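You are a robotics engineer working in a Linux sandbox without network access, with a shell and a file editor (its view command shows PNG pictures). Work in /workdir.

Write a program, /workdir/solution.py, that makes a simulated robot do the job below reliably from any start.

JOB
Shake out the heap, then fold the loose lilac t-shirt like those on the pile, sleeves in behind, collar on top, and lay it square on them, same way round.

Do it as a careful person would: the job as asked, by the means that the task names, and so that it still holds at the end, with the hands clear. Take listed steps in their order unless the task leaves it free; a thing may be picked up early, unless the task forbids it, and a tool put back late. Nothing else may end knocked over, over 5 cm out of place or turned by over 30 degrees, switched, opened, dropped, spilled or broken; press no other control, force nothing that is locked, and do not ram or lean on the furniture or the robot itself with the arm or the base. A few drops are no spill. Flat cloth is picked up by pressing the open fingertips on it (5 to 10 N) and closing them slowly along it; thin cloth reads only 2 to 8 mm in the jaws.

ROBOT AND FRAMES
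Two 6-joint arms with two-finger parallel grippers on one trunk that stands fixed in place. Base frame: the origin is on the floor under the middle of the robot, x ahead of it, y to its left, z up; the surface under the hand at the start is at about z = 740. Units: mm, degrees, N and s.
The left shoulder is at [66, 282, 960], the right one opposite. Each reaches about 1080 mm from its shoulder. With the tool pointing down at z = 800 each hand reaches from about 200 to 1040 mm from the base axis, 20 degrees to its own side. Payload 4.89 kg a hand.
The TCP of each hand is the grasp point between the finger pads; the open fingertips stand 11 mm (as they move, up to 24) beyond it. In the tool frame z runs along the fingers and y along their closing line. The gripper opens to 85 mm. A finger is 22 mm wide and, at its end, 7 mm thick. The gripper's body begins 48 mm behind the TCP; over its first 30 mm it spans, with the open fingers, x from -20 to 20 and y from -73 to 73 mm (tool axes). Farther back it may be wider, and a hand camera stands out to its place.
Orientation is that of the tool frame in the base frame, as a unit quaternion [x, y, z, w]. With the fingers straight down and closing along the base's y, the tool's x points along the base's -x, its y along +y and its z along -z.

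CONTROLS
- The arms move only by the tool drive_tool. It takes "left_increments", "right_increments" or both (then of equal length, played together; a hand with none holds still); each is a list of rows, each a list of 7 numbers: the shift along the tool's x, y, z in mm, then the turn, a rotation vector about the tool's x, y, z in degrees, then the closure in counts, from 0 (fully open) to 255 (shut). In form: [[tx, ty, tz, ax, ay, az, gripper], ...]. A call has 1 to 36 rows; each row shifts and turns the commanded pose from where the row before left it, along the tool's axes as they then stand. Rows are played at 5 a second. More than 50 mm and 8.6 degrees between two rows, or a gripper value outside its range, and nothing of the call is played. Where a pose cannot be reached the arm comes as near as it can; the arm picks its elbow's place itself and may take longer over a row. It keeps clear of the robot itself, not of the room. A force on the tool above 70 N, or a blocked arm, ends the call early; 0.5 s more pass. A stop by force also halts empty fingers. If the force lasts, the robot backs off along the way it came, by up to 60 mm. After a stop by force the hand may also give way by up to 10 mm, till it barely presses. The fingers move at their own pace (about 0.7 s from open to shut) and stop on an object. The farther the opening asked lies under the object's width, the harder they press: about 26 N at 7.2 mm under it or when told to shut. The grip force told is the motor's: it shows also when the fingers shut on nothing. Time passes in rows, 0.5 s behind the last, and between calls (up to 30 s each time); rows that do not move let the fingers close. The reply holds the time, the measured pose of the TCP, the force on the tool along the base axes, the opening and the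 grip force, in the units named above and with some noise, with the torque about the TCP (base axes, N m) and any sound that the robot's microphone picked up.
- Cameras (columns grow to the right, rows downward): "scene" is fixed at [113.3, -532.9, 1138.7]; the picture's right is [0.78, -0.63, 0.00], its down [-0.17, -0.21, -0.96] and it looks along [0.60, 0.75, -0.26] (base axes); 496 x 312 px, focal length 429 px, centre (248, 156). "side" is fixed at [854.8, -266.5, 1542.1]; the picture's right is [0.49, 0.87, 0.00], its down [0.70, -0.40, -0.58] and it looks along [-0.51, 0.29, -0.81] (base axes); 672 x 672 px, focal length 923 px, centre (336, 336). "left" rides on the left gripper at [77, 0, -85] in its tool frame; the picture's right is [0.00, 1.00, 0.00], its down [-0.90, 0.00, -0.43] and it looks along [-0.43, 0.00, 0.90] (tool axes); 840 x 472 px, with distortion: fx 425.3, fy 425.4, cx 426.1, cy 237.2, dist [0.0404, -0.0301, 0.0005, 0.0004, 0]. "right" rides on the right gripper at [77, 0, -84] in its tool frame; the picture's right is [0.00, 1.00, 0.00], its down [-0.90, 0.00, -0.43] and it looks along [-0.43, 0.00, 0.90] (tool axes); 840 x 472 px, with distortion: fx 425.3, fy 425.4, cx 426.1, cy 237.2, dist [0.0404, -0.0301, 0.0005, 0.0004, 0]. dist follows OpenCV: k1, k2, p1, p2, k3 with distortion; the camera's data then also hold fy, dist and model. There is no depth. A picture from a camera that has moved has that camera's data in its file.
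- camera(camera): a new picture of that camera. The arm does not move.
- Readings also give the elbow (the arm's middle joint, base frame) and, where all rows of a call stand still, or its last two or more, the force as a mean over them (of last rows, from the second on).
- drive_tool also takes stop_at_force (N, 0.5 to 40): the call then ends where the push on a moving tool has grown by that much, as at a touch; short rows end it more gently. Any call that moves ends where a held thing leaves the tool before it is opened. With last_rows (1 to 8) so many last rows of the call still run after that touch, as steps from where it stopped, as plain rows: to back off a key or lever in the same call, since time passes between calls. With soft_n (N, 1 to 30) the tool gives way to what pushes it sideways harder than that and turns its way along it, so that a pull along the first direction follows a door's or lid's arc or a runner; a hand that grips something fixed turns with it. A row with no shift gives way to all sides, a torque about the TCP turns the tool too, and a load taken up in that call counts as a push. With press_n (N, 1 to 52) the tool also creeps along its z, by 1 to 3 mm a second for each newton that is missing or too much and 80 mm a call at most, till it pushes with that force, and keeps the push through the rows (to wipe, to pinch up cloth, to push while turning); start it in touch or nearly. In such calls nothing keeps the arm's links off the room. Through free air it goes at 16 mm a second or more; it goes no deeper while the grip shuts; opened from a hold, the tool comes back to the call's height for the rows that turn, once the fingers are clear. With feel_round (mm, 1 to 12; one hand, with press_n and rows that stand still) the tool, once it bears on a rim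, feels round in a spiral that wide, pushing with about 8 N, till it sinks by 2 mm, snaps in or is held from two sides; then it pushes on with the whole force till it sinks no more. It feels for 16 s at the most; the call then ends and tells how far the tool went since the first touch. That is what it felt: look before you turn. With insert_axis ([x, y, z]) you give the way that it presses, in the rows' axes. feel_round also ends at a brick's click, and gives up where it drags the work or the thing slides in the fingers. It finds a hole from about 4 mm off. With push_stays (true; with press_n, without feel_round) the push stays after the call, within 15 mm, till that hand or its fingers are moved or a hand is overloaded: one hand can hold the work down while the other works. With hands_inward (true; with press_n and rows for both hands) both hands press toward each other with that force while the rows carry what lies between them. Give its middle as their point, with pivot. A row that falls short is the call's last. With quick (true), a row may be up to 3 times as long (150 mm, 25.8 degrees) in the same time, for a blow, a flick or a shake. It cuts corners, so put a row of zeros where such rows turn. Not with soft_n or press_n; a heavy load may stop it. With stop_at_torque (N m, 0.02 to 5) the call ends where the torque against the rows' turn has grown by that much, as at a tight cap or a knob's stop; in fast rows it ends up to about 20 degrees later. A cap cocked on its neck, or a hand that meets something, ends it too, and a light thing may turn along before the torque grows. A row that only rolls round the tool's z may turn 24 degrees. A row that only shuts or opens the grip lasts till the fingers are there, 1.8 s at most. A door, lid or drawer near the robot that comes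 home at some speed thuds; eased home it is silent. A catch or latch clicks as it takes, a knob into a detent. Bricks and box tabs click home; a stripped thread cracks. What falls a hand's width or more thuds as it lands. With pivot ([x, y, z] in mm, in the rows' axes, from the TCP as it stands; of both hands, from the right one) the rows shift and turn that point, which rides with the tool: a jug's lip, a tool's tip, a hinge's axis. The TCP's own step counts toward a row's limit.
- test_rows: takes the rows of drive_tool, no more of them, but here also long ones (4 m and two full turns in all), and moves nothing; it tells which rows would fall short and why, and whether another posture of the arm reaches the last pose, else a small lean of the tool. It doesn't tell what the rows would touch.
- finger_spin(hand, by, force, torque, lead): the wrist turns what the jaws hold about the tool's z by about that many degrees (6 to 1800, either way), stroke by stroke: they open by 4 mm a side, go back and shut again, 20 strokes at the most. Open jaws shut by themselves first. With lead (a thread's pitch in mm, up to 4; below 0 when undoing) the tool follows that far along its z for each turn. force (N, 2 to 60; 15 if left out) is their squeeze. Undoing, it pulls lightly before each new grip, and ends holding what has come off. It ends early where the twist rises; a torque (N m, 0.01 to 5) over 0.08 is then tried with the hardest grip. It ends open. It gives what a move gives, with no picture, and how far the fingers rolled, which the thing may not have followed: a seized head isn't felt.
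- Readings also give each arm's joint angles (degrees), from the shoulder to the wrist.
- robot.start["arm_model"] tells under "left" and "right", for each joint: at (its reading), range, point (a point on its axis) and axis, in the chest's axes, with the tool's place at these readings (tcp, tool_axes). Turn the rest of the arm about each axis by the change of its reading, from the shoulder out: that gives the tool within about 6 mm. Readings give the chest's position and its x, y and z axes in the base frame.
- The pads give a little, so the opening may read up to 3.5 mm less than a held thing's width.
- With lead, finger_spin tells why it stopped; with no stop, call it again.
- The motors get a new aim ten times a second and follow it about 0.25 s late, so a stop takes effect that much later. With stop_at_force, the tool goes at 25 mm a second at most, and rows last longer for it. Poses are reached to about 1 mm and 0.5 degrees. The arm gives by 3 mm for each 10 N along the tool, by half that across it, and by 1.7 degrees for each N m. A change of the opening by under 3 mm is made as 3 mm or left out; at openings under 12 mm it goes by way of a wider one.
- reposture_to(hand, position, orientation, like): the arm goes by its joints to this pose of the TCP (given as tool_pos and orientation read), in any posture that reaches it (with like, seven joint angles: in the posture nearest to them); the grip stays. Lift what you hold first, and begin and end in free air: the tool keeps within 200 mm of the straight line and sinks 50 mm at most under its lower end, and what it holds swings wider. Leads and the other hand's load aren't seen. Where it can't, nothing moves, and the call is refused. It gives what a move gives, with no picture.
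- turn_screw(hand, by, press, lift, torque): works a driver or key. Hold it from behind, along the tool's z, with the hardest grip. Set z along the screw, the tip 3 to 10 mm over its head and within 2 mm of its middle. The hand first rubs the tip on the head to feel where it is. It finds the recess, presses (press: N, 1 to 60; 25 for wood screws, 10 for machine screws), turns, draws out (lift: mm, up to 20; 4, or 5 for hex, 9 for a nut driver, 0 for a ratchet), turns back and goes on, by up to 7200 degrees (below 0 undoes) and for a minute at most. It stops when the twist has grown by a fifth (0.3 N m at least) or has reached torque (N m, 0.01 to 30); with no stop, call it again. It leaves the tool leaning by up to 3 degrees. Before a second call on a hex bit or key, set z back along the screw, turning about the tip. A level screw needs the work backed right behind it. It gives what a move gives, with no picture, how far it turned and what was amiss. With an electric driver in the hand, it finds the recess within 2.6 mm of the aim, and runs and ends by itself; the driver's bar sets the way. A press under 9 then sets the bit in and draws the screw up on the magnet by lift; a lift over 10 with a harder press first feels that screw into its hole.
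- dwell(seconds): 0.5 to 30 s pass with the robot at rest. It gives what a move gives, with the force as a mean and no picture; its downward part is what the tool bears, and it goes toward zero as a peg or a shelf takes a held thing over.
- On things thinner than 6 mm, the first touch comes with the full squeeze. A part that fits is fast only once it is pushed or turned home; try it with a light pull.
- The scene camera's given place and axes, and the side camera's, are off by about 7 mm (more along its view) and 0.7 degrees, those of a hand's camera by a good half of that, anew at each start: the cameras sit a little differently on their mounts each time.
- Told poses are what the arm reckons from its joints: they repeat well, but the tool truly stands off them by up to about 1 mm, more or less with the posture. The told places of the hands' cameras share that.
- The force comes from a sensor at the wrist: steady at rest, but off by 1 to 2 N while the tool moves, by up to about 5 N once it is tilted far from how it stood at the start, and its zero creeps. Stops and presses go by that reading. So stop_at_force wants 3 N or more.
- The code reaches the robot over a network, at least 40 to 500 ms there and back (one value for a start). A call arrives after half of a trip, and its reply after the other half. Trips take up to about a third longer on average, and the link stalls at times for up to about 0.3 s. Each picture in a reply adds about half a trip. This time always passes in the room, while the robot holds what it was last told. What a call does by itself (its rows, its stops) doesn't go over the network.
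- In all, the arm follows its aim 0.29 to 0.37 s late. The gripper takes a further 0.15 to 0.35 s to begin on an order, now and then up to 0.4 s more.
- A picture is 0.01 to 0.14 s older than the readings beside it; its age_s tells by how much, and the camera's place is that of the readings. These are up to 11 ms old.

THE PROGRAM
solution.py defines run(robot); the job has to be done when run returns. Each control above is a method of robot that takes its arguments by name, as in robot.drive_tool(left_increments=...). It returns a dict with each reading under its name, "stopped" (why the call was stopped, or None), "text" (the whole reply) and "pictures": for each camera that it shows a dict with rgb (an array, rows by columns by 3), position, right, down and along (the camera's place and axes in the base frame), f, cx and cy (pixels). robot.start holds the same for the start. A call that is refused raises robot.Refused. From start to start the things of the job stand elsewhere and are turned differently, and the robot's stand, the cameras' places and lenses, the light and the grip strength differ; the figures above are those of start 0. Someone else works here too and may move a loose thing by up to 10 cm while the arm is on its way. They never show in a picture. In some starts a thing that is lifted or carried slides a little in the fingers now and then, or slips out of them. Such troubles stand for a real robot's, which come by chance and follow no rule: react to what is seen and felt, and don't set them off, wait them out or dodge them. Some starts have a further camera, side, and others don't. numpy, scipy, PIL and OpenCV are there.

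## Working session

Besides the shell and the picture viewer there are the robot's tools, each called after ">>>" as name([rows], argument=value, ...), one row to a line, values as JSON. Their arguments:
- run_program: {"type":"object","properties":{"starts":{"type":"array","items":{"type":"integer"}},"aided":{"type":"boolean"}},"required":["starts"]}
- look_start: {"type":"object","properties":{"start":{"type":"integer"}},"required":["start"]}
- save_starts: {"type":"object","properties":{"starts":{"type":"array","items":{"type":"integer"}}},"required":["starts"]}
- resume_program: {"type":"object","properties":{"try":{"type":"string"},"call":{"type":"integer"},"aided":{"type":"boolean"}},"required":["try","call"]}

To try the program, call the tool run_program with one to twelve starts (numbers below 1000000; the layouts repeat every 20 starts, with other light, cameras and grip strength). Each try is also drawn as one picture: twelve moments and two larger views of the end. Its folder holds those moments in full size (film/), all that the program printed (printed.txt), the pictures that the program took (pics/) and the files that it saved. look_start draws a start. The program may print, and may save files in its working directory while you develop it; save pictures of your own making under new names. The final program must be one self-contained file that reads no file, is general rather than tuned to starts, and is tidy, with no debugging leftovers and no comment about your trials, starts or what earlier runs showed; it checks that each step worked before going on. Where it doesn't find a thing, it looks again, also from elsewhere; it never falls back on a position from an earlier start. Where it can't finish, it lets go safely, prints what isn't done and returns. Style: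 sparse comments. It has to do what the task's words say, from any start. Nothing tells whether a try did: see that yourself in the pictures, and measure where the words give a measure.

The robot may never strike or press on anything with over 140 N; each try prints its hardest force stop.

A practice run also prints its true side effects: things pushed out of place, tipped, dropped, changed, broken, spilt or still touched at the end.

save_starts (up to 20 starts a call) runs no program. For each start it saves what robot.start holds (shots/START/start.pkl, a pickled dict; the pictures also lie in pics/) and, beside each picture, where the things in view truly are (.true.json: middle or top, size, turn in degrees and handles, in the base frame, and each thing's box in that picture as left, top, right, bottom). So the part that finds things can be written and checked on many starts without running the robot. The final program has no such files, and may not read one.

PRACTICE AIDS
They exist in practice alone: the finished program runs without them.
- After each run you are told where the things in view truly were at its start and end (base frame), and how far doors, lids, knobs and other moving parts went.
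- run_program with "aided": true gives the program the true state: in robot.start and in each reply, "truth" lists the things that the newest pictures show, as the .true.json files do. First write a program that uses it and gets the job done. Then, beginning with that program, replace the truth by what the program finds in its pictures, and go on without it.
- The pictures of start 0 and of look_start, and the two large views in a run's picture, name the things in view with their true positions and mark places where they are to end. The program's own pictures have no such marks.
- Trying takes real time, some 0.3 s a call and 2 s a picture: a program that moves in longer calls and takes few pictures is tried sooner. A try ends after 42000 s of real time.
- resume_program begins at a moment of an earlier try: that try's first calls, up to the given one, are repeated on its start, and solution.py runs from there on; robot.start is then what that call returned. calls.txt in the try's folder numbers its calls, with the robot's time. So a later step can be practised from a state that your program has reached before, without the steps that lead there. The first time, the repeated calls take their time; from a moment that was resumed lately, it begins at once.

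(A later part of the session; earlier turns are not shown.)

```bash
cd /workdir/dev; cat c_job.py
```

```text
SHIRT_LENGTH, HEM_WIDTH = 680.0, 476.0
PILE_HEIGHT = 40.0
HEM_LEAN, CROSSING_LEAN, PILE_LEAN = 34.0, 48.0, 22.0
TIME_LIMIT = 40000.0


class Moved(Exception):
    """The shirt no longer lies where it was seen."""


class OutOfTime(Exception):
    pass


class Job:
    longer, taper, nose_opening, nose_inset, side_inset = 22, (-1, -10), 60, 18, 44
    spread, overshoot = 8, 60

    def __init__(self, robot):
        self.robot, self.arms = robot, Arms(robot)
        self.began = time.monotonic()
        self.white = {}
        self.table = self.pile = self.view = self.shirt = self.low_cloth = None
        self.laid = self.crossing = None
        self.middle, self.half_body, self.may_shift, self.touched = -80.0, HEM_WIDTH / 2, 30, True

    def note(self, *words):
        pass

    def has_time_for(self, robot_seconds):
        spent = time.monotonic() - self.began
        return spent * (1 + robot_seconds / max(self.arms.now["clock"], 30)) < TIME_LIMIT

    def doubt(self, why):
        """Starts afresh over a flaw, if there is time for that."""
        if self.has_time_for(330):
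            raise Setback(why)

    # Looking

    def look(self, hand, height=4):
        view = View(self.robot.camera(camera=hand)["pictures"][hand], height, self.white.get(hand))
        self.white[hand] = view.white
        return view

    def free_table(self):
        return (GRID[..., 0] > self.table.near - 25) & ~footprint(self.pile, 16)

    def loose_cloth(self, view):
        found = patches(view.lilac & self.free_table())
        if not found:
            raise Setback("the shirt is not in view")
        return found[0]

    def rising(self):
        """Legs that lift the empty hands straight off the cloth, opening them wide, and uncross the arms."""
        arms = self.arms
        low = {h: arms.pos(h) for h in HANDS if arms.pos(h)[2] < TABLE + 130}
        first = {h: p + [0, 0, 35] for h, p in low.items()}
        if self.crossing in low:
            low[self.crossing][1] = SIDE[self.crossing] * max(SIDE[self.crossing] * low[self.crossing][1], -100)
        then = {h: dict(pos=at(p, 170), opening=WIDE) for h, p in low.items()}
        arms.lean, self.crossing = {h: 0.0 for h in HANDS}, None
        return [{**first, "stiff": True}, {**then, "stiff": True, "rows": 4}] if low else []

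    def overlook(self, x, left_y, right_y, height=580):
        poses = {h: dict(pos=at((x, y), height), yaw=0, opening=WIDE) for h, y in zip(HANDS, (left_y, right_y))}
        self.move(*self.rising(), poses, step=110)

    def find_places(self):
        for x, left_y, right_y, height in ((350, 380, -150, 580), (450, 520, -250, 560), (350, 250, -300, 640)):
            self.overlook(x, left_y, right_y, height)
            self.pile = self.pile or find_pile(self.look("left", 30))
            self.table = self.table or find_table(self.look("right", 0))
            if self.pile and self.table:
                return True
        return False

    def survey(self, height=4):
        """Looks down on the pile with the left camera and on the shirt with the right one."""
        if not self.has_time_for(60):
            raise OutOfTime()
        for self.middle in (self.middle, -480.0, 120.0):
            self.overlook(self.table.near + 100, max(self.pile.frame.point(180)[1], self.middle + 400), self.middle)
            aside = self.look("left", 30)
            pile = find_pile(aside)
            if pile and abs(pile.width - self.pile.width) < 15 and abs(pile.length - self.pile.length) < 20:
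                if norm(pile.frame.origin - self.pile.frame.origin) < 160:
                    self.pile = pile
            self.view = self.look("right", height)
            if patches(self.view.lilac & self.free_table()):
                break
        self.table = self.table._replace(far=max(self.table.far, (find_table(self.view) or self.table).far))
        self.shirt, self.touched = self.loose_cloth(self.view), False
        aside = View(aside.pic, height, aside.white)
        self.low_cloth = self.shirt & (aside.lilac | ~aside.seen)
        self.note("survey")

    def pile_edge(self):
        return GRID[footprint(self.pile, 0)][:, 1].min()

    def ground(self, place):
        ahead, left = self.pile.frame.local(place)
        return PILE_HEIGHT * (-25 < ahead < self.pile.length + 25 and abs(left) < self.pile.width / 2 + 25)

    # Handling

    def move(self, *legs, step=90.0):
        held = [h for h in HANDS if self.arms.holds(h)]
        for close in (8, 45, 45, 45):
            legs = self.arms.go(*legs, step=step, close=close)
            if not all(self.arms.holds(h) for h in held):
                raise Setback("the shirt slipped out of the fingers")
            if not legs:
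                return
            step = min(step, 48.0)
        raise Setback("an arm could not make its move")

    def must_lean(self, hand, place):
        """Whether the hand can only pinch there with its fingers side by side, closing across the arm."""
        return abs(best_tilt(hand, at(place, self.ground(place)), self.arms.lean[hand])[0]) > 12 or place[0] > self.table.far - 105

    def hover(self, spots, opening, thickness):
        """Brings the open hands over their spots; a hand that leans across goes in low, under the other arm."""
        first, then = {}, {}
        for h, (place, yaw) in spots.items():
            if self.must_lean(h, place):
                yaw = arm_plane(h, place)[0]
            elif abs(place[1] - self.table.right) < 45:
                yaw = -90 * SIDE[h]
            first[h] = dict(pos=at(place, self.ground(place) + thickness + 125), yaw=yaw, opening=opening)
            if h == self.crossing:
                then[h] = at(place, 60)
                first[h]["pos"] = at(place + [0, 300 * SIDE[h]], 110)
        self.move(first, *[then] * bool(then), step=110)

    def press_and_close(self, places, opening, thickness, force):
        arms = self.arms
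        free = {h: arms.force(h)[2] for h in places}
        touch = {h: self.ground(p) + thickness + 11 * norm(arms.rot(h).apply([0, 0, 1])[:2])
                 - np.interp(opening, [40, 52, 64, 85], [1, 3, 6, 13]) for h, p in places.items()}
        self.move(*[{h: at(p, touch[h] + above) for h, p in places.items()} for above in (45, 12, 0)], step=48)
        for rows in (4, 6, 9, 9):
            arms.still(places, [opening] * rows, press_n=force)
            self.note("pressed", free)
            if all(arms.force(h)[2] - free[h] > force / 2 for h in places):
                break
        arms.still(places, [14], press_n=force)
        self.note("closing")
        stopped = arms.still(places, [SHUT], press_n=force)
        if stopped or any(arms.now[h + "_finger_gap"] > 22 for h in places):
            arms.still(places, [SHUT] * 2)
        self.note("pinched")

    def pinch(self, spots, opening=AJAR, thickness=4, force=6, check=True, least=0.7):
        """Spots map a hand to a place and a yaw; the fingers close square to that yaw.

        A hand that holds less than least tries again farther in. Returns how far the cloth lay off the spots."""
        self.touched, shifts = True, {}
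        places = {h: np.maximum(place, [self.table.near + 20, -np.inf]) for h, (place, _) in spots.items()}
        self.hover({h: (places[h], spots[h][1]) for h in spots}, opening, thickness)
        for h in spots:
            if check and h != self.crossing:
                shifts[h] = shift_between(self.look(h, self.ground(places[h]) + thickness), self.view.lilac, places[h])
                self.note("shift", h, shifts[h])
        if any(norm(shift) > self.may_shift for shift in shifts.values()):
            self.may_shift = np.inf
            raise Moved()
        self.may_shift, shift = 30, sum(shifts.values(), np.zeros(2)) / max(len(shifts), 1)
        places = {h: place + shifts.get(h, shift) for h, place in places.items()}
        for enough in (least, 0.7, 0.7):
            self.press_and_close(places, opening, thickness, force)
            places = {h: p + 14 * into_cloth(self.view.lilac, p) for h, p in places.items() if not self.arms.holds(h, enough)}
            if not places:
                return shift
            self.let_go(places, opening)
            self.move({h: self.arms.pos(h) + [0, 0, 50] for h in places})
        raise Setback("the fingers caught no cloth")

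    def let_go(self, hands=HANDS, opening=AJAR, sweep=None):
        """Opens the hands; sweep gives the ways along which they then brush the pinched cloth flat."""
        self.arms.still(hands, [opening])
        if sweep:
            self.move({**{h: self.arms.pos(h) + np.append(way, 0) for h, way in sweep.items()}, "stiff": True}, step=20)

    def tip_spot(self, hand, tip, inward, yaw=None, inset=20):
        """A pinch across a tip of the cloth, with the hand turned as little as may be from yaw."""
        yaw = arm_plane(hand, tip)[0] if yaw is None else yaw
        return tip + inset * inward, yaw + wrap(heading(inward) - yaw, 180)

    def tauten(self, frame, height, width, most=790, limit=1.8):
        """Draws the hands apart until the cloth pulls back; returns a width at which it is just taut."""
        def pull():
            return (self.arms.force("right") - self.arms.force("left"))[:2] @ frame.axes[1] / 2

        slack = pull()
        while width < most and pull() - slack < limit:
            width = min(most, width + 32)
            self.move({**frame.pair(0, width, height), "stiff": True}, {"rows": 2})
            self.note("taut", width, pull() - slack)
        return width - max(26, 7 * (pull() - slack))

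    def shake(self, depth, times, top):
        low = {h: p - [0, 0, depth] for h, p in top.items()}
        self.move({**top, "stiff": True}, *[{**low, "stiff": True}, {}, {**top, "stiff": True}, {}] * times, step=145)

    # Shaking out

    def loose_end(self):
        """The tip that stands out farthest from the heap within the right hand's reach, and the way into the cloth."""
        points = GRID[(patches(self.low_cloth) or [self.shirt])[0]]
        handy = points[(points[:, 0] > self.table.near + 20) & (points[:, 0] < self.table.far - 60)
                       & (np.abs(norm(points - arm_base("right")) - 640) < 340)]
        if not len(handy):
            handy = points
        tip = handy[np.argmax(norm(handy - points.mean(0)))]
        self.note("tip", tip)
        return tip, into_cloth(self.shirt, tip)

    def shake_and_trail(self):
        """Shakes the shirt from the right hand and trails it on the table; returns its free tip and its length."""
        x = self.table.near + 280
        start = self.arms.pos("right")
        height = max(start[2] - TABLE, 450)
        self.move({"right": start + [0, 0, 120], "left": dict(pos=at((x - 150, 520), height), yaw=0, opening=WIDE)},
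                  {"right": dict(pos=at((x - 20, -60), height), yaw=30)}, {"right": at((x - 20, -60), 950)})
        self.shake(140, 3, {"right": self.arms.pos("right")})
        end = at((x, -540), 310)
        self.move({"right": at((x, -10), 850)}, {"rows": 2}, {"right": end, "left": at((x - 130, -40), 440)}, step=68)
        self.view = self.look("left")
        cloth = self.loose_cloth(self.view)
        points = GRID[cloth]
        if (points[:, 1] > end[1] + 40).any():
            points = points[points[:, 1] > end[1] + 40]
        reach = norm(points - end[:2])
        tip = points[reach > reach.max() - 6].mean(0)
        self.note("trail", tip, reach.max() + 290)
        return tip, into_cloth(cloth, tip), reach.max() + 290

    def shake_out(self, end=None):
        """Shakes the shirt by one end, takes its lowest tip in the other hand and lays it out between the two."""
        if not self.arms.holds("right"):
            self.pinch({"right": self.tip_spot("right", *(end or self.loose_end()), inset=24)}, 56, thickness=12, force=7, check=False)
        for last in (False, False, True):
            tip, inward, length = self.shake_and_trail()
            if length > 690 or (last and length > 520):
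                break
            self.move({"right": at((self.arms.pos("right")[0], -700), 130), "left": at((self.table.near + 130, 420), 450)})
            self.let_go(["right"])
            if last:
                self.middle = -400.0
                raise Setback("the shirt stays tangled")
            self.move({"right": self.arms.pos("right") + [0, 0, 80]})
            self.pinch({"right": self.tip_spot("right", tip, inward)}, 52, thickness=8, force=6, check=False)
        self.pinch({"left": self.tip_spot("left", tip, inward, -90)}, check=False)
        self.lay_near(self.hold_up(min(length - 58, 672)), 115)

    def hold_up(self, width, turn=90, height=770):
        """Lifts the shirt between both hands, draws it taut and shakes it; returns the taut width."""
        left, right = (self.arms.pos(h) for h in HANDS)
        start, span = frame_between(left, right), norm(left - right)
        goal = Frame((self.table.near + 300, -70), 0)
        legs = [{"left": left + [0, 0, 90], "right": right + [0, 0, 90], "stiff": True}]
        for t in (0.3, 0.6, 1.0):
            frame = Frame(start.origin + t * (goal.origin - start.origin), (1 - t) * start.angle)
            pair = frame.pair(0, min(span + t * (width - span), width), 150 + (height - 150) * t)
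            legs.append({h: dict(pos=p, yaw=frame.angle - turn * SIDE[h]) for h, p in pair.items()})
        self.move(*legs, {"rows": 3})
        width = self.tauten(goal, height, width)
        self.shake(110, 2, goal.pair(0, width, height))
        return width

    def lay_near(self, width, margin):
        """Lays the hanging shirt down beside the pile, drawing it toward the robot up to margin from the table's edge."""
        self.middle = min(-90.0, self.pile_edge() - 60 - width / 2)
        frame = Frame((np.clip(self.table.near + margin, 365, 490), self.middle), 0)
        far = 550
        while any(best_tilt(h, p)[1] < 8 for h, p in frame.pair(far, width, 590).items()):
            far -= 20
        self.move(frame.pair(far, width, 600), {"rows": 2}, step=62)
        self.move(frame.pair(far / 2, width, 310), frame.pair(0, width, 36), step=62)
        self.laid = [self.arms.pos(h)[:2] for h in HANDS]
        self.let_go()

    def lay_far(self, width):
        """Draws the shirt by its hem over the table's near edge until it lies stretched out, the hem within reach."""
        frame = Frame((np.clip(330, self.table.near - 32, self.table.near - 22), min(-20, self.pile_edge() - 335)), 0)
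        while any(best_tilt(h, p)[1] < 8 for h, p in frame.pair(SHIRT_LENGTH, width, 25).items()):
            frame = Frame(frame.point(-6, 3), 0)
        lean = max(best_tilt(h, p)[0] for h, p in frame.pair(SHIRT_LENGTH, width, 25).items())
        low = 18 + 0.6 * max(lean - 15, 0)
        self.note("hem hold", width, lean)
        self.move({**frame.pair(-28, width, SHIRT_LENGTH + 60), "rows": 7}, {"rows": 3}, frame.pair(-28, width, SHIRT_LENGTH - 60), step=58)
        self.move(*[frame.pair(SHIRT_LENGTH - short, width, height) for short, height in ((210, 130), (80, 45), (-8, low))], step=60)
< truncated lines 295-393 >
...ne, from the collar, of the shirt that lies roughly along frame; its length and its side edges."""
        points = GRID[self.shirt]
        hem = np.percentile(frame.local(points)[:, 0], 99.5)
        frame = centre_line(points, frame, hem - 370, hem - 40, 0 if by_right_edge else 0.5)
        frame = Frame(frame.point(0, self.half_body * by_right_edge), frame.angle)
        local = frame.local(points)
        start, hem = np.percentile(local[np.abs(local[:, 1]) < 110, 0], [0.1, 99.5])
        frame = Frame(frame.point(start), frame.angle)
        return frame, hem - start, extents(frame.local(points))

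    def out_at(self, edges, side, ahead):
        return np.interp(ahead, edges[0], edges[2] if side == "left" else -edges[1])

    def half_widths(self):
        """Where the creases are to run at the shoulder and at the hem, which is to lie hidden under the rest."""
        return self.pile.width / 2 + np.array(self.taper)

    def arcs(self, frame, creases):
        """Legs that take each hand over its crease (mm from the middle line) and as far beyond it."""
        ways = {}
        for h, crease in creases.items():
            ahead, left = frame.local(self.arms.pos(h))
            radius = max(abs(left) - crease - 18, 16)
            ways[h] = [at(frame.point(ahead, left - np.sign(left) * radius * (1 - np.cos(t))),
                          14 + (4 + 0.65 * radius) * np.sin(t)) for t in np.radians([30, 60, 90, 120, 150, 180])]
        return [{h: way[i] for h, way in ways.items()} for i in range(6)]

    def fold_side(self, frame, length, edges, side, creases):
        """Folds one side onto the back: that side's hand takes the hem, the other leans across to the shoulder."""
        other, hem = HANDS[side == "left"], length - 24
        # Leaning, and not stretched too far, the hem hand keeps its elbow above the arm that passes under it.
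        while (norm(frame.point(hem, SIDE[side] * 225) - arm_base(side)) > 955
               or best_tilt(side, at(frame.point(hem, SIDE[side] * 50), 20))[1] < 8):
            hem -= 8
        spots = {h: (frame.point(ahead, SIDE[side] * (self.out_at(edges, side, ahead) - 14)), frame.angle)
                 for h, ahead in ((side, hem), (other, 110))}
        self.arms.lean, self.crossing = {side: HEM_LEAN, other: CROSSING_LEAN}, other
        frame = Frame(frame.origin + self.pinch(spots, 42, force=5), frame.angle)
        self.move(*self.arcs(frame, {other: creases[0], side: creases[1]}), step=48)
        self.let_go(opening=34, sweep={side: -38 * SIDE[side] * frame.axes[1]})

    def fold_left(self, frame):
        frame, length, edges = self.lying(frame)
        self.half_body = np.median(self.out_at(edges, "right", np.linspace(length - 350, length - 60, 20)))
        self.fold_side(frame, length, edges, "left", self.half_widths() + [15, 16])
        return frame

    def fold_right(self, frame):
        frame, length, edges = self.lying(frame, by_right_edge=True)
        wanted = self.half_widths()
        first = np.polyval(line_through(edges[0][12:-8], edges[2][12:-8]), [110, length - 24])
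        self.note("half", frame.origin, frame.angle, first, edges[2][::10].round(), edges[1][::10].round())
        if np.abs(first - wanted).max() > 35:
            raise Setback("the first side did not fold over")
        self.fold_side(frame, length, edges, "right", wanted + 0.6 * (wanted - first) + [10, -4])
        return frame

    def turn_in(self, frame):
        """Lays a tip that stands out beyond the strip's edges onto the back."""
        frame, length, edges = self.lying(frame)
        along = np.arange(50, length - 20, 6)
        outs = {h: self.out_at(edges, h, along) for h in HANDS}
        beyond = {h: out - np.polyval(line_through(along, out), along) for h, out in outs.items()}
        side = max(HANDS, key=lambda h: beyond[h].max())
        i = beyond[side].argmax()
        self.note("strip", side, along[i], beyond[side][i], edges[2][::10].round(), edges[1][::10].round())
        if beyond[side][i] > 14:
            out, opening = outs[side][i], np.clip(beyond[side][i] + 10, 24, 46)
            self.pinch({side: (frame.point(along[i], SIDE[side] * (out + 8 - opening / 2)), frame.angle)}, opening, force=5)
            self.move(*[{side: leg[side] + [0, 0, 14]} for leg in self.arcs(frame, {side: out - beyond[side][i] - 34})], step=48)
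            self.let_go([side], 30)
        return frame

    def fold_across(self, frame):
        """Lifts the shoulders and lays them on the hem, so that the front comes on top."""
        frame, length, _ = self.lying(frame)
        frame = centre_line(GRID[self.shirt], frame, 60, length - 60)
        local = frame.local(GRID[self.shirt])
        ahead, low, high = extents(local)
        if np.abs(np.percentile((high - low)[8:-4], [10, 90]) - self.half_widths().sum()).max() > 32:
            self.doubt("the strip is not as wide as the pile")
        hem = np.median(extents(local[np.abs(local[:, 1]) < 120][:, ::-1])[2])
        part, spots = (ahead > 55) & (ahead < 110), {}
        for h, out in zip(HANDS, (np.median(high[part]) - 25, np.median(low[part]) + 25)):
            seam = np.percentile(local[np.abs(local[:, 1] - out) < 10, 0], 0.5)
            spots[h] = frame.point(seam + 14, out), frame.angle - 90 * SIDE[h]
        frame = Frame(frame.origin + self.pinch(spots, 48, thickness=7), frame.angle)
        held = {h: frame.local(self.arms.pos(h)) for h in HANDS}
        tab, centre = np.mean(list(held.values()), 0)
        size = self.pile.length + self.longer
        top = size - tab

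        def hands(ahead, height, spread, aside=0.0):
            """The hands turned over: the one that holds nearer to the collar now leads."""
            return {h: at(frame.point(ahead + tab - a, left + aside + SIDE[h] * spread), height) for h, (a, left) in held.items()}

        self.move(hands(tab + 10, 70, 0), hands(tab + 40, 220, self.spread), hands(tab + 50, top + 50, self.spread), step=50)
        local = frame.local(GRID[self.loose_cloth(self.look("left", 6))])
        drawn = np.median(extents(local[np.abs(local[:, 1]) < 100][:, ::-1])[2])
        ahead, low, high = extents(local)
        aside = np.clip(np.median((low + high)[np.abs(ahead - drawn + 70) < 45]) / 2 - centre, -35, 35)
        end = drawn + 2 * size + 22 - hem - tab
        self.note("across", hem, tab, drawn, end, aside)
        self.move(*[hands(ahead, height, self.spread, share * aside) for ahead, height, share in (
            (end - top, top + 12, 0), (end - 60, 85, 1), (end, 26, 1))], step=50)
        self.let_go(opening=40, sweep={h: 30 * frame.axes[0] for h in HANDS})
        return frame

    # Laying it on the pile

    def take_packet(self, frame):
        """Pinches through all layers at the fold; returns a frame on the fold and the packet's length."""
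        points = GRID[self.shirt]
        fold = np.percentile(frame.local(points)[:, 0], 0.5)
        frame = centre_line(points, frame, fold + 40, fold + 260)
        local = frame.local(points)
        across, near, _ = extents(local[:, ::-1])
        fold, collar, edges = np.median(near[np.abs(across) < 120]), np.percentile(local[:, 0], 99.9), extents(local)
        contrast = neckline(self.view, Frame(frame.point(collar), frame.angle + 180))
        self.note("packet", collar - fold, contrast, edges[2][::6].round(), edges[1][::6].round(), (near[::5] - fold).round())
        if abs(collar - fold - self.pile.length - 10) > 32 or contrast < 0.04:
            self.doubt("the folded shirt is not like those on the pile")
        spots = {}
        for h in HANDS:
            left = SIDE[h] * (self.out_at(edges, h, fold + 50) - self.side_inset)
            spots[h] = frame.point(np.interp(left, across, near) + self.nose_inset, left), frame.angle - 90 * SIDE[h]
        shift = self.pinch(spots, self.nose_opening, thickness=10, force=7, least=4.2)
        return Frame(frame.point(fold) + shift, frame.angle), collar - fold

    def onto_pile(self, frame):
        frame, size = self.take_packet(frame)
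        held = {h: frame.local(self.arms.pos(h)) for h in HANDS}
        self.move(*[self.holding(held, frame, *leg) for leg in ((20, 60), (0.55 * size, 0.65 * size), (0.8 * size, size + 65))], step=48)
        self.lay_packet(held, size)

    def holding(self, held, frame, ahead, height):
        """The hands for the packet's fold at this place, given where on the packet they hold."""
        return {h: dict(pos=at(frame.point(ahead + a, left), height), yaw=frame.angle - 90 * SIDE[h]) for h, (a, left) in held.items()}

    def lay_packet(self, held, size):
        """Lands the collar beyond the pile's far edge and draws the packet toward the robot until it covers the pile."""
        hang = size - 14
        high, wanted = PILE_HEIGHT + hang + 34, hang + self.overshoot

        def plan():
            """Where the fold is to lie, how far the hands can go beyond that, and the run-up for a swing that makes up the rest."""
            goal, reach = Frame(self.pile.frame.point((self.pile.length - size) / 2 + 3, -3), self.pile.frame.angle), wanted
            while best_tilt("right", self.holding(held, goal, reach, high)["right"]["pos"])[1] < 8:
                reach -= 4
            run_up = min(3 * (wanted - reach), 330) * (wanted - reach > 60)
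            tilt = best_tilt("right", self.holding(held, goal, reach, high)["right"]["pos"])[0]
            self.arms.lean["right"] = max(tilt, PILE_LEAN)
            self.move({**self.holding(held, goal, reach - run_up, high), "step": 48}, {"rows": 2})
            return goal, reach, run_up

        goal, reach, run_up = plan()
        shift = shift_between(self.look("left", 30), footprint(self.pile, 0), self.pile.frame.point(10, self.pile.width / 2 - 10))
        self.note("hanging", held, size, wanted - reach, run_up, shift)
        if norm(shift) > 30 and not run_up:
            self.pile = self.pile._replace(frame=Frame(self.pile.frame.origin + shift, self.pile.frame.angle))
            goal, reach, run_up = plan()
        if run_up:
            legs = [{**self.holding(held, goal, reach - share * run_up, high - drop), "step": 145}
                    for share, drop in ((0.6, 0), (0.2, 0), (0, 0), (0, 20), (0, 160))]
        else:
            legs = [self.holding(held, goal, reach - 8, high - 50)]
        self.move(*legs, self.holding(held, goal, min(reach - 20, 0.55 * hang), PILE_HEIGHT + 0.47 * hang), step=44)
        self.note("scene")
        self.arms.lean["right"] = PILE_LEAN
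        self.move(self.holding(held, goal, 48, PILE_HEIGHT + 48), self.holding(held, goal, 0, PILE_HEIGHT + 16), step=36)
        self.note("landed")
        self.let_go(opening=self.nose_opening)
        self.move(self.holding(held, goal, 8, PILE_HEIGHT + 55), self.holding(held, goal, 90, PILE_HEIGHT + 140))

    def flaw_on_pile(self):
        """Looks at the pile from above; returns what is amiss with the shirt on it, if anything."""
        pile = self.pile
        middle = pile.frame.point(pile.length / 2)
        self.overlook(middle[0] - 135, middle[1], -200, 470)
        self.view = self.look("left", 48)
        self.shirt = max(patches(self.view.lilac), key=lambda patch: (patch & footprint(pile, 0)).sum())
        local = pile.frame.local(GRID[self.shirt]) - [pile.length / 2, 0]
        beyond = np.abs(np.percentile(local, [0.1, 99.9], axis=0)) - [pile.length / 2, pile.width / 2]
        contrast = neckline(self.view, Frame(pile.frame.point(pile.length + 10), pile.frame.angle + 180))
        ribs = [self.view.ribs(pile.frame.point(ahead, side * (pile.width / 2 - 45)), 24)[1]
                for ahead in (45, pile.length / 2, pile.length - 70) for side in (1, -1)]
        self.note("inspect", beyond, contrast, ribs, pile.frame.origin, pile.frame.angle, pile.length, pile.width)
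        self.note("scene")
        if (beyond > [36, 28]).any():
            return "the shirt sticks out over the pile"
        if contrast < 0.05:
            return "the collar does not show at the pile's far edge"
        return None

    def take_off_pile(self):
        place = self.pile.frame.point(20, 0)
        self.pinch({"left": (place, self.pile.frame.angle - 90)}, 50, thickness=12, force=5, check=False)
        self.move({"left": self.arms.pos("left") + [0, 0, 200]})

    def attempt(self):
        frame = self.open_out()
        for step, height in ((self.fold_left, 4), (self.fold_right, 6), (self.turn_in, 8), (self.turn_in, 8),
                             (self.fold_across, 8), (self.onto_pile, 18)):
            frame = self.on_fresh_look(step, frame, height)
        flaw = self.flaw_on_pile()
        if flaw and self.has_time_for(330):
            self.note("setback", flaw)
            self.take_off_pile()
            raise Setback(flaw)
        return flaw

    def recover(self):
        """Lets go after a setback, unless the shirt hangs from the right hand; from the left it is laid out in a line."""
        arms, self.laid, self.touched = self.arms, None, True
        hanging = [h for h in HANDS if arms.holds(h) and arms.pos(h)[2] > TABLE + 170][-1:]
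        self.let_go([h for h in HANDS if h not in hanging], 60)
        if hanging == ["left"]:
            x, y = self.table.near + 240, min(120, self.pile_edge() - 90)
            height = max(arms.pos("left")[2] - TABLE, 450)
            self.move({"left": arms.pos("left") + [0, 0, 60], "right": dict(pos=at((x - 120, -620), height), yaw=0, opening=WIDE)},
                      {"left": dict(pos=at((x, y), height), yaw=-30)}, {"left": at((x, y), 900)}, {"rows": 4},
                      {"left": at((x - 80, y - 540), 50), "right": at((x - 120, -700), 450)}, step=70)
            self.let_go(["left"], 60)
            self.middle = y - 270

    def stand_clear(self):
        """Sets down whatever hangs from the hands, lets go and lifts them."""
        arms = self.arms
        lowered = {h: at(arms.pos(h), 120) for h in HANDS if arms.holds(h) and arms.pos(h)[2] > TABLE + 130}
        if lowered:
            arms.go(lowered, step=48)
        self.let_go(opening=WIDE)
        legs = self.rising()
        if legs:
            arms.go(*legs)


def run(robot):
    job, undone = Job(robot), "the pile or the table was not found"
    for tries in range(6):
        try:
            if not (job.table and job.pile or job.find_places()):
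                break
            if tries:
                job.recover()
            undone = job.attempt()
            break
        except Setback as setback:
            undone = str(setback)
            job.note("setback", setback)
        except OutOfTime:
            undone = "time ran out"
            break
    if undone:
        job.stand_clear()
        print(f"Not done: the shirt does not lie neatly folded on the pile ({undone}).")
    else:
        print("The shirt lies folded on the pile.")
```

```bash
cd /workdir/dev; sed -n 288,398p c_job.py
```

```text
        while any(best_tilt(h, p)[1] < 8 for h, p in frame.pair(SHIRT_LENGTH, width, 25).items()):
            frame = Frame(frame.point(-6, 3), 0)
        lean = max(best_tilt(h, p)[0] for h, p in frame.pair(SHIRT_LENGTH, width, 25).items())
        low = 18 + 0.6 * max(lean - 15, 0)
        self.note("hem hold", width, lean)
        self.move({**frame.pair(-28, width, SHIRT_LENGTH + 60), "rows": 7}, {"rows": 3}, frame.pair(-28, width, SHIRT_LENGTH - 60), step=58)
        self.move(*[frame.pair(SHIRT_LENGTH - short, width, height) for short, height in ((210, 130), (80, 45), (-8, low))], step=60)
        self.middle = frame.origin[1]
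        self.let_go(opening=60)
        return frame

    def for_hands(self, a, b):
        """Two corners in the order of the hands that can take them, or None."""
        for pair in sorted([(a, b), (b, a)], key=lambda pair: -arms_apart(pair[0].tip, pair[1].tip)):
            reach = min(max(best_tilt(h, at(c.tip + inset * c.inward, 0))[1] for inset in (20, 40)) for h, c in zip(HANDS, pair))
            if arms_apart(pair[0].tip, pair[1].tip) > 170 and reach > 3:
                return pair
        return None

    def corners(self):
        return [c for c in find_corners(self.shirt) if c.tip[0] < self.table.far - 25]

    def hem_corners(self):
        corners = [c for c in self.corners() if c.angle < 122]
        pairs = [(a, b) for a in corners for b in corners
                 if a is not b and a.angle + b.angle < 222 and hem_between(self.view, self.shirt, a.tip, b.tip)]
        self.note("corners", self.corners(), len(pairs))
        pair = min(pairs, key=lambda pair: abs(norm(pair[0].tip - pair[1].tip) - HEM_WIDTH), default=None)
        return pair and self.for_hands(*pair)

    def spread_corners(self):
        """The tip that hung lowest in the last hold, and the end of that hold that lies farther from it."""
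        line = frame_between(*self.laid)
        lowest = max(self.corners(), key=lambda c: line.local(c.tip)[0] - c.angle / 2, default=None)
        if lowest is None or line.local(lowest.tip)[0] < 230:
            return None
        place = max(self.laid, key=lambda p: norm(p - lowest.tip))
        ends = [c for c in self.corners() if norm(c.tip - place) < 130]
        return ends and self.for_hands(lowest, min(ends, key=lambda c: norm(c.tip - place) + c.angle))

    def lift_by(self, pair, hem=False):
        """Pinches two corners and holds the shirt up by them; returns the taut width."""
        frame, spots = frame_between(pair[0].tip, pair[1].tip), {}
        for h, c in zip(HANDS, pair):
            inset = next((d for d in (20, 30) if best_tilt(h, at(c.tip + d * c.inward, 0))[1] > 3), 40)
            spots[h] = self.tip_spot(h, c.tip, c.inward, frame.angle - 90 * SIDE[h], inset)
        # Fingers that close along the hem pull against the other hand's, unless both of them stand on the cloth.
        along = hem and any(self.must_lean(h, place) for h, (place, _) in spots.items())
        turn = 0 if along else 90
        if hem:
            spots = {h: (place - 18 * along * SIDE[h] * frame.axes[1], frame.angle - turn * SIDE[h]) for h, (place, _) in spots.items()}
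        self.pinch(spots)
        self.laid = None
        span = norm(self.arms.pos("left") - self.arms.pos("right"))
        return self.hold_up(span - 15 if hem else max(span + 5, 400), turn)

    def open_further(self, turn):
        """One more hold and lay; returns the shirt's middle line once it lies open, face down, its collar toward the robot."""
        hem = self.hem_corners()
        spread = self.laid and turn != 5 and self.spread_corners()
        if hem:
            width = self.lift_by(hem, True)
            if 370 < width < 505:
                frame = self.lay_far(width)
                self.survey()
                frame, length, edges = self.lying(frame)
                contrast = neckline(self.view, frame)
                self.note("flat", frame.origin, frame.angle, length, contrast, edges[2][::10].round(), edges[1][::10].round())
                if contrast > 0.06:
                    # Shaken out from this sleeve, the same holds leave the other face up.
                    tip = frame.point(edges[0][edges[2][:60].argmax()], edges[2][:60].max())
                    self.shake_out((tip, into_cloth(self.shirt, tip)))
                elif length > 630 and (min(edges[2].max(), -edges[1].min()) > 248 or turn > 2):
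                    return frame
            else:
                self.lay_near(width, 115)
        elif spread:
            self.lay_near(self.lift_by(spread), 35)
        else:
            self.shake_out()
        return None

    def open_out(self):
        if self.arms.holds("right"):
            self.shake_out()
        for turn in range(10):
            frame = self.on_fresh_look(self.open_further, turn)
            if frame:
                return frame
        raise Setback("the shirt would not lie open")

    def on_fresh_look(self, step, argument, height=4):
        """Runs a step from a new survey, and once more if the shirt was moved while the hands were on their way."""
        if self.touched:
            self.survey(height)
        try:
            return step(argument)
        except Moved:
            self.note("moved")
            self.survey(height)
            return step(argument)

    # Folding

    def lying(self, frame, by_right_edge=False):
        """The middle line, from the collar, of the shirt that lies roughly along frame; its length and its side edges."""
        points = GRID[self.shirt]
        hem = np.percentile(frame.local(points)[:, 0], 99.5)
        frame = centre_line(points, frame, hem - 370, hem - 40, 0 if by_right_edge else 0.5)
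        frame = Frame(frame.point(0, self.half_body * by_right_edge), frame.angle)
        local = frame.local(points)
```

```bash
cd /workdir/dev; cat a_motion.py; cat b_vision.py
```

```text
"""Shakes out a heaped t-shirt, folds it like those on the pile and lays it on them."""
import time
from collections import namedtuple

import cv2
import numpy as np
from scipy.spatial.transform import Rotation as Rot

HANDS = ("left", "right")
SIDE = {"left": 1, "right": -1}
TABLE = 740.0
DOWN = Rot.from_quat([0, 1, 0, 0])
FINGERTIP = np.array([0, 0, 24.0])
SHUT, AJAR, WIDE = 0.0, 46.0, 85.0
ROWS_PER_CALL = 16


class Setback(Exception):
    """A step did not work; the shirt has to be taken up afresh."""


def norm(v):
    return np.linalg.norm(v, axis=-1)


def unit(v):
    return np.asarray(v, float) / max(norm(v), 1e-9)


def heading(v):
    return np.degrees(np.arctan2(v[1], v[0]))


def toward(angle):
    return np.array([np.cos(np.radians(angle)), np.sin(np.radians(angle))])


def left_of(v):
    return np.array([-v[1], v[0]])


def wrap(angle, period=360):
    return (angle + period / 2) % period - period / 2


def at(xy, height):
    return np.array([xy[0], xy[1], TABLE + height])


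class Frame:
    """Flat coordinates (ahead, to the left) about an origin."""

    def __init__(self, origin, angle):
        self.origin, self.angle = np.array(origin, float), angle
        self.axes = np.array([toward(angle), toward(angle + 90)])

    def local(self, points):
        return (np.asarray(points)[..., :2] - self.origin) @ self.axes.T

    def point(self, ahead, left=0.0):
        return self.origin + np.array([ahead, left]) @ self.axes

    def pair(self, ahead, width, height):
        """Places for both hands side by side."""
        return {h: at(self.point(ahead, SIDE[h] * width / 2), height) for h in HANDS}


def frame_between(left, right):
    return Frame((left[:2] + right[:2]) / 2, wrap(heading(left - right) - 90))


def arm_base(hand):
    return np.array([60.0, 420.0 * SIDE[hand]])


def arm_plane(hand, p):
    """Heading of the arm's vertical plane, and the distance of p along it."""
    d = p[:2] - arm_base(hand)
    r = max(norm(d), 140)
    return heading(d) + SIDE[hand] * np.degrees(np.arcsin(127 / r)), np.sqrt(r * r - 127 ** 2)


TILTS = np.arange(-40.0, 96.0, 0.5)


def best_tilt(hand, p, wanted=0.0):
    """The lean of the tool in the arm's plane, nearest to the wanted one, that leaves the arm some reach to spare.

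    Returns the lean and what is then left of the reach (below 0: out of reach)."""
    s, c = np.sin(np.radians(TILTS)), np.cos(np.radians(TILTS))
    out, up = arm_plane(hand, p)[1] - 266 * s, p[2] - 960 + 266 * c
    outer = 814 - np.hypot(out - 100 * c, up - 100 * s)
    inner = out - np.interp(up, [200, 400], [252, 130])
    cost = np.abs(TILTS - wanted) + 0.05 * np.maximum(40 - outer, 0) ** 2 + 0.2 * np.maximum(16 - inner, 0) ** 2
    cost += 4 * np.maximum(TILTS - np.interp(p[2] - TABLE, [0, 60, 300], [31, 55, 95]), 0)
    i = np.argmin(cost)
    return TILTS[i], min(outer[i], inner[i] + 10)


def posture(hand, p, yaw, lean):
    """Heading of the arm's plane, lean of the tool in it, and the yaw as far as the wrist allows it."""
    plane = arm_plane(hand, p)[0]
    return np.array([plane, best_tilt(hand, p, lean)[0], plane + np.clip(wrap(yaw - plane), -160, 160)])


def orientation(plane, lean, yaw):
    return Rot.from_rotvec(lean * np.append(toward(plane - 90), 0), degrees=True) * Rot.from_euler("z", yaw, degrees=True) * DOWN


def posture_of(hand, p, rot):
    plane, fingers = arm_plane(hand, p)[0], rot.apply([0, 0, 1])
    lean = np.degrees(np.arctan2(fingers[:2] @ toward(plane), -fingers[2]))
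    upright = orientation(plane, lean, 0).inv() * rot
    return np.array([plane, lean, plane + wrap(-heading(upright.apply([1, 0, 0])) - plane)])


def within_reach(hand, p):
    """p, drawn toward the arm's base if it lies too far out."""
    p = np.array(p, float)
    while best_tilt(hand, p)[1] < 3 and arm_plane(hand, p)[1] > 500:
        p[:2] -= 4 * unit(p[:2] - arm_base(hand))
    return p


def arms_apart(left, right):
    """How far the two arms pass each other, seen from above, with the hands at these points."""
    t = np.linspace(0.3, 1, 15)[:, None]
    a, b = (arm_base(h) + t * (p[:2] - arm_base(h)) for h, p in zip(HANDS, (left, right)))
    return norm(a[:, None] - b).min()


def row_between(start, end):
    (p, r, _), (q, s, opening) = start, end
    turn = r.inv() * s
    shift = r.inv().apply(q - p) + FINGERTIP - turn.apply(FINGERTIP)
    return [*map(float, shift), *map(float, turn.as_rotvec(degrees=True)), round(255 * (1 - opening / WIDE))]


class Arms:
    """Moves the fingertips of both hands through waypoints given in the base frame."""

    def __init__(self, robot):
        self.robot = robot
        self.now = robot.start
        self.opening = {h: WIDE for h in HANDS}
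        self.lean = {h: 0.0 for h in HANDS}
        self.yaw = {h: heading(self.rot(h).apply([0, 1, 0])) - 90 for h in HANDS}

    def rot(self, hand):
        return Rot.from_quat(self.now[hand + "_orientation"])

    def pos(self, hand):
        return self.now[hand + "_tool_pos"] + self.rot(hand).apply(FINGERTIP)

    def force(self, hand):
        return np.array(self.now[hand + "_contact_force"], float)

    def holds(self, hand, least=0.7):
        return self.opening[hand] == SHUT and self.now[hand + "_finger_gap"] > least

    def drive(self, rows, **options):
        """Plays the rows; returns why they were cut short, if they were."""
        for h, r in rows.items():
            self.opening[h] = WIDE * (1 - r[-1][6] / 255)
        try:
            self.now = self.robot.drive_tool(**{h + "_increments": r for h, r in rows.items()}, **options)
        except self.robot.Refused as refusal:
            self.now = self.robot.dwell(seconds=0.5)
            return str(refusal)
        return self.now["stopped"]

    def still(self, hands, openings, **options):
        rows = [[0, 0, 0, 0, 0, 0, round(255 * (1 - o / WIDE))] for o in openings]
        return self.drive({h: rows for h in hands}, **options)

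    def go(self, *legs, step=90.0, close=8.0):
        """Each leg maps a hand to a position or to a dict with pos, yaw and opening.

        A leg may give its own step (mm per row) or a least number of rows, or keep the tool's lean (stiff).
        Returns the legs that were left undone; one that ended closer than close counts as done."""
        hands = [h for h in HANDS if any(h in leg for leg in legs)]
        poses = {h: [(self.pos(h), self.rot(h), self.opening[h])] for h in hands}
        leg_of_row = []
        for k, leg in enumerate(legs):
            ends = {}
            for h in hands:
                p, rot, opening = poses[h][-1]
                want = leg.get(h, p) if isinstance(leg.get(h), dict) else {"pos": leg.get(h, p)}
                self.yaw[h] = want.get("yaw", self.yaw[h])
                q, start = within_reach(h, want["pos"]) if h in leg else p, posture_of(h, p, rot)
                end = posture(h, q, self.yaw[h], self.lean[h]) if h in leg else start
                if leg.get("stiff"):
                    end = np.array([start[0], max(start[1], best_tilt(h, q)[0]), start[2]])
                ends[h] = p, q, start, end, want.get("opening", opening)
            n = int(np.ceil(max(max(leg.get("rows", 1), norm(q - p) / leg.get("step", step), norm((end - start)[1:]) / 18)
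                                for p, q, start, end, _ in ends.values()) - 1e-3))
            for h, (p, q, start, end, opening) in ends.items():
                poses[h] += [(p + t * (q - p), orientation(*(start + t * (end - start))), opening)
                             for t in np.arange(1, n + 1) / n]
            leg_of_row += [k] * n
        rows = {h: [row_between(a, b) for a, b in zip(poses[h], poses[h][1:])] for h in hands}
        for i in range(0, len(leg_of_row), ROWS_PER_CALL):
            part = {h: rows[h][i:i + ROWS_PER_CALL] for h in hands}
            quick = any(norm(r[:3]) > 49.9 or norm(r[3:6]) > 8.5 for h in hands for r in part[h])
            stopped = self.drive(part, quick=quick)
            if stopped or any(norm(poses[h][i + len(part[h])][0] - self.pos(h)) > 15 for h in hands):
                off = sum(norm([pose[0] - self.pos(h) for pose in poses[h][i:i + ROWS_PER_CALL]]) for h in hands)
                k = leg_of_row[min(i + off.argmin(), len(leg_of_row) - 1)]
                last = np.searchsorted(leg_of_row, k, side="right")
                return legs[k + all(norm(poses[h][last][0] - self.pos(h)) < close for h in hands):]
        return ()


RES = 2.0
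CORNER = np.array([100.0, -900.0])
GRID = np.stack(np.meshgrid(np.arange(CORNER[0], 1250, RES), np.arange(CORNER[1], 900, RES), indexing="ij"), -1)
LILAC = np.array([0.10, 0.24])  # log(R/G) and log(B/G) of the cloth, less those of the table
RIB_PERIOD = 12.9

Table = namedtuple("Table", "near far right")
Pile = namedtuple("Pile", "frame length width")
Corner = namedtuple("Corner", "tip inward angle")


def project(pic, points):
    d = points - pic["position"]
    z = np.maximum(d @ pic["along"], 1e-3)
    x, y = np.clip(d @ pic["right"] / z, -9, 9), np.clip(d @ pic["down"] / z, -9, 9)
    k1, k2, p1, p2, k3 = pic.get("dist", np.zeros(5))
    r2 = np.minimum(x * x + y * y, 1.7)
    s = 1 + r2 * (k1 + r2 * (k2 + r2 * k3))
    x, y = x * s + 2 * p1 * x * y + p2 * (r2 + 2 * x * x), y * s + p1 * (r2 + 2 * y * y) + 2 * p2 * x * y
    return np.stack([pic["f"] * x + pic["cx"], pic.get("fy", pic["f"]) * y + pic["cy"]], -1)


def blur(image, mm):
    return cv2.GaussianBlur(image.astype(np.float32), (0, 0), mm / RES)


def disc(mm):
    n = 2 * int(round(mm / RES)) + 1
    return cv2.getStructuringElement(cv2.MORPH_ELLIPSE, (n, n))


def grown(mask, mm):
    return (cv2.dilate if mm > 0 else cv2.erode)(mask.astype(np.uint8), disc(abs(mm))) > 0


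def sample(image, points):
    ij = ((np.asarray(points) - CORNER) / RES).astype(np.float32)
    flat = ij.reshape(-1, ij.shape[-2], 2)
    return cv2.remap(image.astype(np.float32), flat[..., 1], flat[..., 0], cv2.INTER_LINEAR).reshape(ij.shape[:-1])


def patches(mask, least=4000):
    """The connected parts of a mask that cover so many square mm, the largest first."""
    n, labels, stats, _ = cv2.connectedComponentsWithStats(mask.astype(np.uint8))
    order = 1 + np.argsort(-stats[1:, cv2.CC_STAT_AREA])
    return [labels == i for i in order if stats[i, cv2.CC_STAT_AREA] * RES ** 2 >= least]


class View:
    """A hand camera's picture, mapped onto a level plane above the table."""

    def __init__(self, pic, height, white=None):
        uv = project(pic, np.dstack([GRID, np.full(GRID.shape[:2], TABLE + height)])).astype(np.float32)
        pixels_per_cell = RES * pic["f"] / (pic["position"][2] - TABLE)
        rgb = cv2.GaussianBlur(pic["rgb"].astype(np.float32), (0, 0), max(0.3, 0.4 * pixels_per_cell))
        log = np.log(cv2.remap(rgb, uv[..., 0], uv[..., 1], cv2.INTER_LINEAR) + 4)
        self.shade = log.mean(-1)
        tint = blur(log[..., [0, 2]] - log[..., [1]], 2)
        middle = (np.abs(GRID - [680, 100]) < [260, 520]).all(-1) & (self.shade > 3)
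        level = np.percentile(self.shade[middle], 80) if middle.any() else 5.0
        if white is None:
            bright = tint[middle & (self.shade > level - 0.15)]
            white = np.median(bright[bright @ LILAC < np.percentile(bright @ LILAC, 10) + 0.4 * LILAC @ LILAC], 0)
        self.pic, self.white = pic, white
        tint -= white
        self.seen = ~grown(self.shade < level - 1.3, 4)
        lilac = (tint @ LILAC > 0.5 * LILAC @ LILAC) & (tint[..., 0] > -0.02) & (self.shade > level - 1.7)
        self.lilac = grown(grown(lilac, -3), 3)
        self.bare = (norm(tint) < 0.12) & (self.shade > level - 0.6)
        inner = grown(self.lilac, -4).astype(np.float32)
        self.detail = inner * (blur(self.shade, 1.2) - blur(self.shade * inner, 7) / (blur(inner, 7) + 1e-6))

    def ribs(self, centre, radius=30):
        """Heading of the knit's ribs, which run from hem to collar, and their contrast."""
        near = (norm(GRID - centre) < radius) & (self.detail != 0)
        if near.sum() < 60:
            return 0.0, 0.0
        angles = np.arange(0, 180, 4)
        phase = GRID[near] @ toward(angles + 90) * 2 * np.pi / RIB_PERIOD
        wave = 2 * np.abs(np.clip(self.detail[near], -0.04, 0.04) @ np.exp(1j * phase)) / near.sum()
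        return angles[wave.argmax()], wave.max()


def find_table(view):
    top = view.bare | view.lilac
    band = (GRID[0, :, 1] > -380) & (GRID[0, :, 1] < 100)
    rows = GRID[top[:, band].mean(1) > 0.4, 0, 0]
    if len(rows) < 200:
        return None
    band = (GRID[:, 0, 0] > rows[0] + 100) & (GRID[:, 0, 0] < rows[0] + 400)
    columns = GRID[0, top[band].mean(0) > 0.6, 1]
    return Table(rows[0], rows[-1], columns[0])


def extents(points, step=6.0):
    """For strips across the first coordinate: its value and the least and greatest second coordinate."""
    index = ((points[:, 0] - points[:, 0].min()) // step).astype(int)
    low, high = np.full(index.max() + 1, np.inf), np.full(index.max() + 1, -np.inf)
    np.minimum.at(low, index, points[:, 1])
    np.maximum.at(high, index, points[:, 1])
    kept = np.isfinite(low)
    return (points[:, 0].min() + step * (np.nonzero(kept)[0] + 0.5)), low[kept] - RES / 2, high[kept] + RES / 2


def line_through(x, y):
    """Slope and offset of a line that a few stray points do not bend."""
    i, j = np.triu_indices(len(x), max(1, len(x) // 3))
    slope = np.median((y[j] - y[i]) / (x[j] - x[i]))
    return slope, np.median(y - slope * x)


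def centre_line(points, frame, start, end, share=0.5):
    """The frame, moved onto the line that lies this share of the way from the cloth's right edge to its left one."""
    for _ in range(2):
        ahead, low, high = extents(frame.local(points))
        part = (ahead > start) & (ahead < end)
        if part.sum() < 8:
            raise Setback("the shirt is not where it was laid")
        slope, offset = line_through(ahead[part], (low + share * (high - low))[part])
        frame = Frame(frame.point(0, offset), frame.angle + np.degrees(np.arctan(slope)))
    return frame


def find_pile(view):
    """The neat oblong among the lilac patches; its frame stands mid-way along its near edge."""
    found = []
    for patch in patches(view.lilac, 60000):
        points = GRID[patch]
        centre, sides, angle = cv2.minAreaRect(points.astype(np.float32))
        frame = Frame(centre, wrap(angle + 90 * (sides[1] > sides[0]), 180))
        if patch.sum() * RES ** 2 < 0.84 * sides[0] * sides[1] or not 1.15 < max(sides) / min(sides) < 1.55:
            continue
        frame = centre_line(points, frame, -0.42 * max(sides), 0.3 * max(sides))
        local = frame.local(points)
        ahead, low, high = extents(local)
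        width = np.median(high - low)
        across, near, far = extents(local[:, ::-1])
        start = np.median(near[np.abs(across) < 0.4 * width])
        found.append(Pile(Frame(frame.point(start), frame.angle), np.percentile(far, 95) - start, width))
    return max(found, key=lambda pile: pile.frame.origin[1], default=None)


def footprint(pile, margin):
    local = pile.frame.local(GRID) - [pile.length / 2, 0]
    return (np.abs(local) < np.array([pile.length, pile.width]) / 2 + margin).all(-1)


def outline(mask):
    """Points every 2 mm round the mask, counter-clockwise."""
    contours = cv2.findContours((blur(mask, 2) > 0.5).astype(np.uint8), cv2.RETR_EXTERNAL, cv2.CHAIN_APPROX_NONE)[0]
    points = CORNER + RES * max(contours, key=len)[:, 0, ::-1]
    if cv2.contourArea(points.astype(np.float32), True) < 0:
        points = points[::-1]
    points = sum(np.roll(points, k, 0) for k in (-2, -1, 0, 1, 2)) / 5
    way = np.concatenate([[0], np.cumsum(norm(np.diff(points, axis=0)))])
    return np.stack([np.interp(np.arange(0, way[-1], 2), way, points[:, k]) for k in (0, 1)], -1)


def find_corners(mask):
    """The tips of the mask's outline."""
    points = outline(mask)
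    before, after = np.roll(points, 20, 0) - points, np.roll(points, -20, 0) - points
    angles = np.degrees(np.arctan2(after[:, 0] * before[:, 1] - after[:, 1] * before[:, 0],
                                   (after * before).sum(1))) % 360
    return [Corner(points[i], unit(unit(before[i]) + unit(after[i])), angles[i]) for i in np.nonzero(angles < 140)[0]
            if angles[i] == angles[np.arange(i - 18, i + 19) % len(points)].min()]


def into_cloth(mask, place):
    """The way from a place at the cloth's edge toward the bulk of it nearby."""
    near = GRID[mask & (norm(GRID - place) < 70)]
    return unit(near.mean(0) - place) if len(near) else np.zeros(2)


def hem_between(view, mask, start, end):
    """Whether a straight edge as long as the hem runs across the ribs from start to end, the cloth to its left."""
    way = unit(end - start)
    line = np.linspace(start + 50 * way, end - 50 * way, 20)
    inside, outside = (sample(mask, line + side * left_of(way)) > 0.5 for side in (32, -24))
    if not 380 < norm(end - start) < 530 or not inside.all() or outside.any():
        return False
    return abs(wrap(view.ribs(line.mean(0) + 70 * left_of(way), 50)[0] - heading(way), 180)) > 62


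def shift_between(view, mask, place):
    """How far the cloth round place lies in this view from where the mask has it."""
    i, j = ((place - CORNER) / RES).astype(int)
    half, search = 45, 55
    pad = half + search
    window = np.pad(view.seen * (2.0 * view.lilac - 1), pad)[i + search:i + pad + half, j + search:j + pad + half]
    before = np.pad(2.0 * mask - 1, pad, constant_values=-1)[i:i + 2 * pad, j:j + 2 * pad]
    if np.abs(window).mean() < 0.2:
        return np.zeros(2)
    fit = cv2.matchTemplate(before.astype(np.float32), window.astype(np.float32), cv2.TM_CCORR) / np.abs(window).sum()
    shifts = RES * (search - np.stack(np.indices(fit.shape), -1))
    return shifts.reshape(-1, 2)[np.argmax(fit - 0.002 * norm(shifts))]


def neckline(view, frame):
    """Contrast of the front's deep collar band at the frame's origin, which is at the collar; it points to the hem."""
    turn = np.radians(np.linspace(-62, 62, 42))
    shade = blur(view.shade, 1.5)
    shifts = np.stack(np.meshgrid(np.arange(-24, 25, 3), np.arange(-30, 31, 4)), -1).reshape(-1, 1, 2)
    best = -np.inf
    for half_width in (70, 80, 90):
        for lean in (-12, 0, 12):
            axes = Frame(frame.origin, frame.angle + lean).axes
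            rings = [sample(shade, frame.origin + (shifts + np.stack(
                [10 + (88 + d) * np.cos(turn), (half_width + d) * np.sin(turn)], -1)) @ axes)
                for d in (-15, -10, -5, 6, 11, 16)]
            step = (np.mean(rings[3:], 0) - np.mean(rings[:3], 0)).reshape(-1, 7, 6).mean(-1)
            best = max(best, np.sort(step, axis=1)[:, 1].max())
    return best
```

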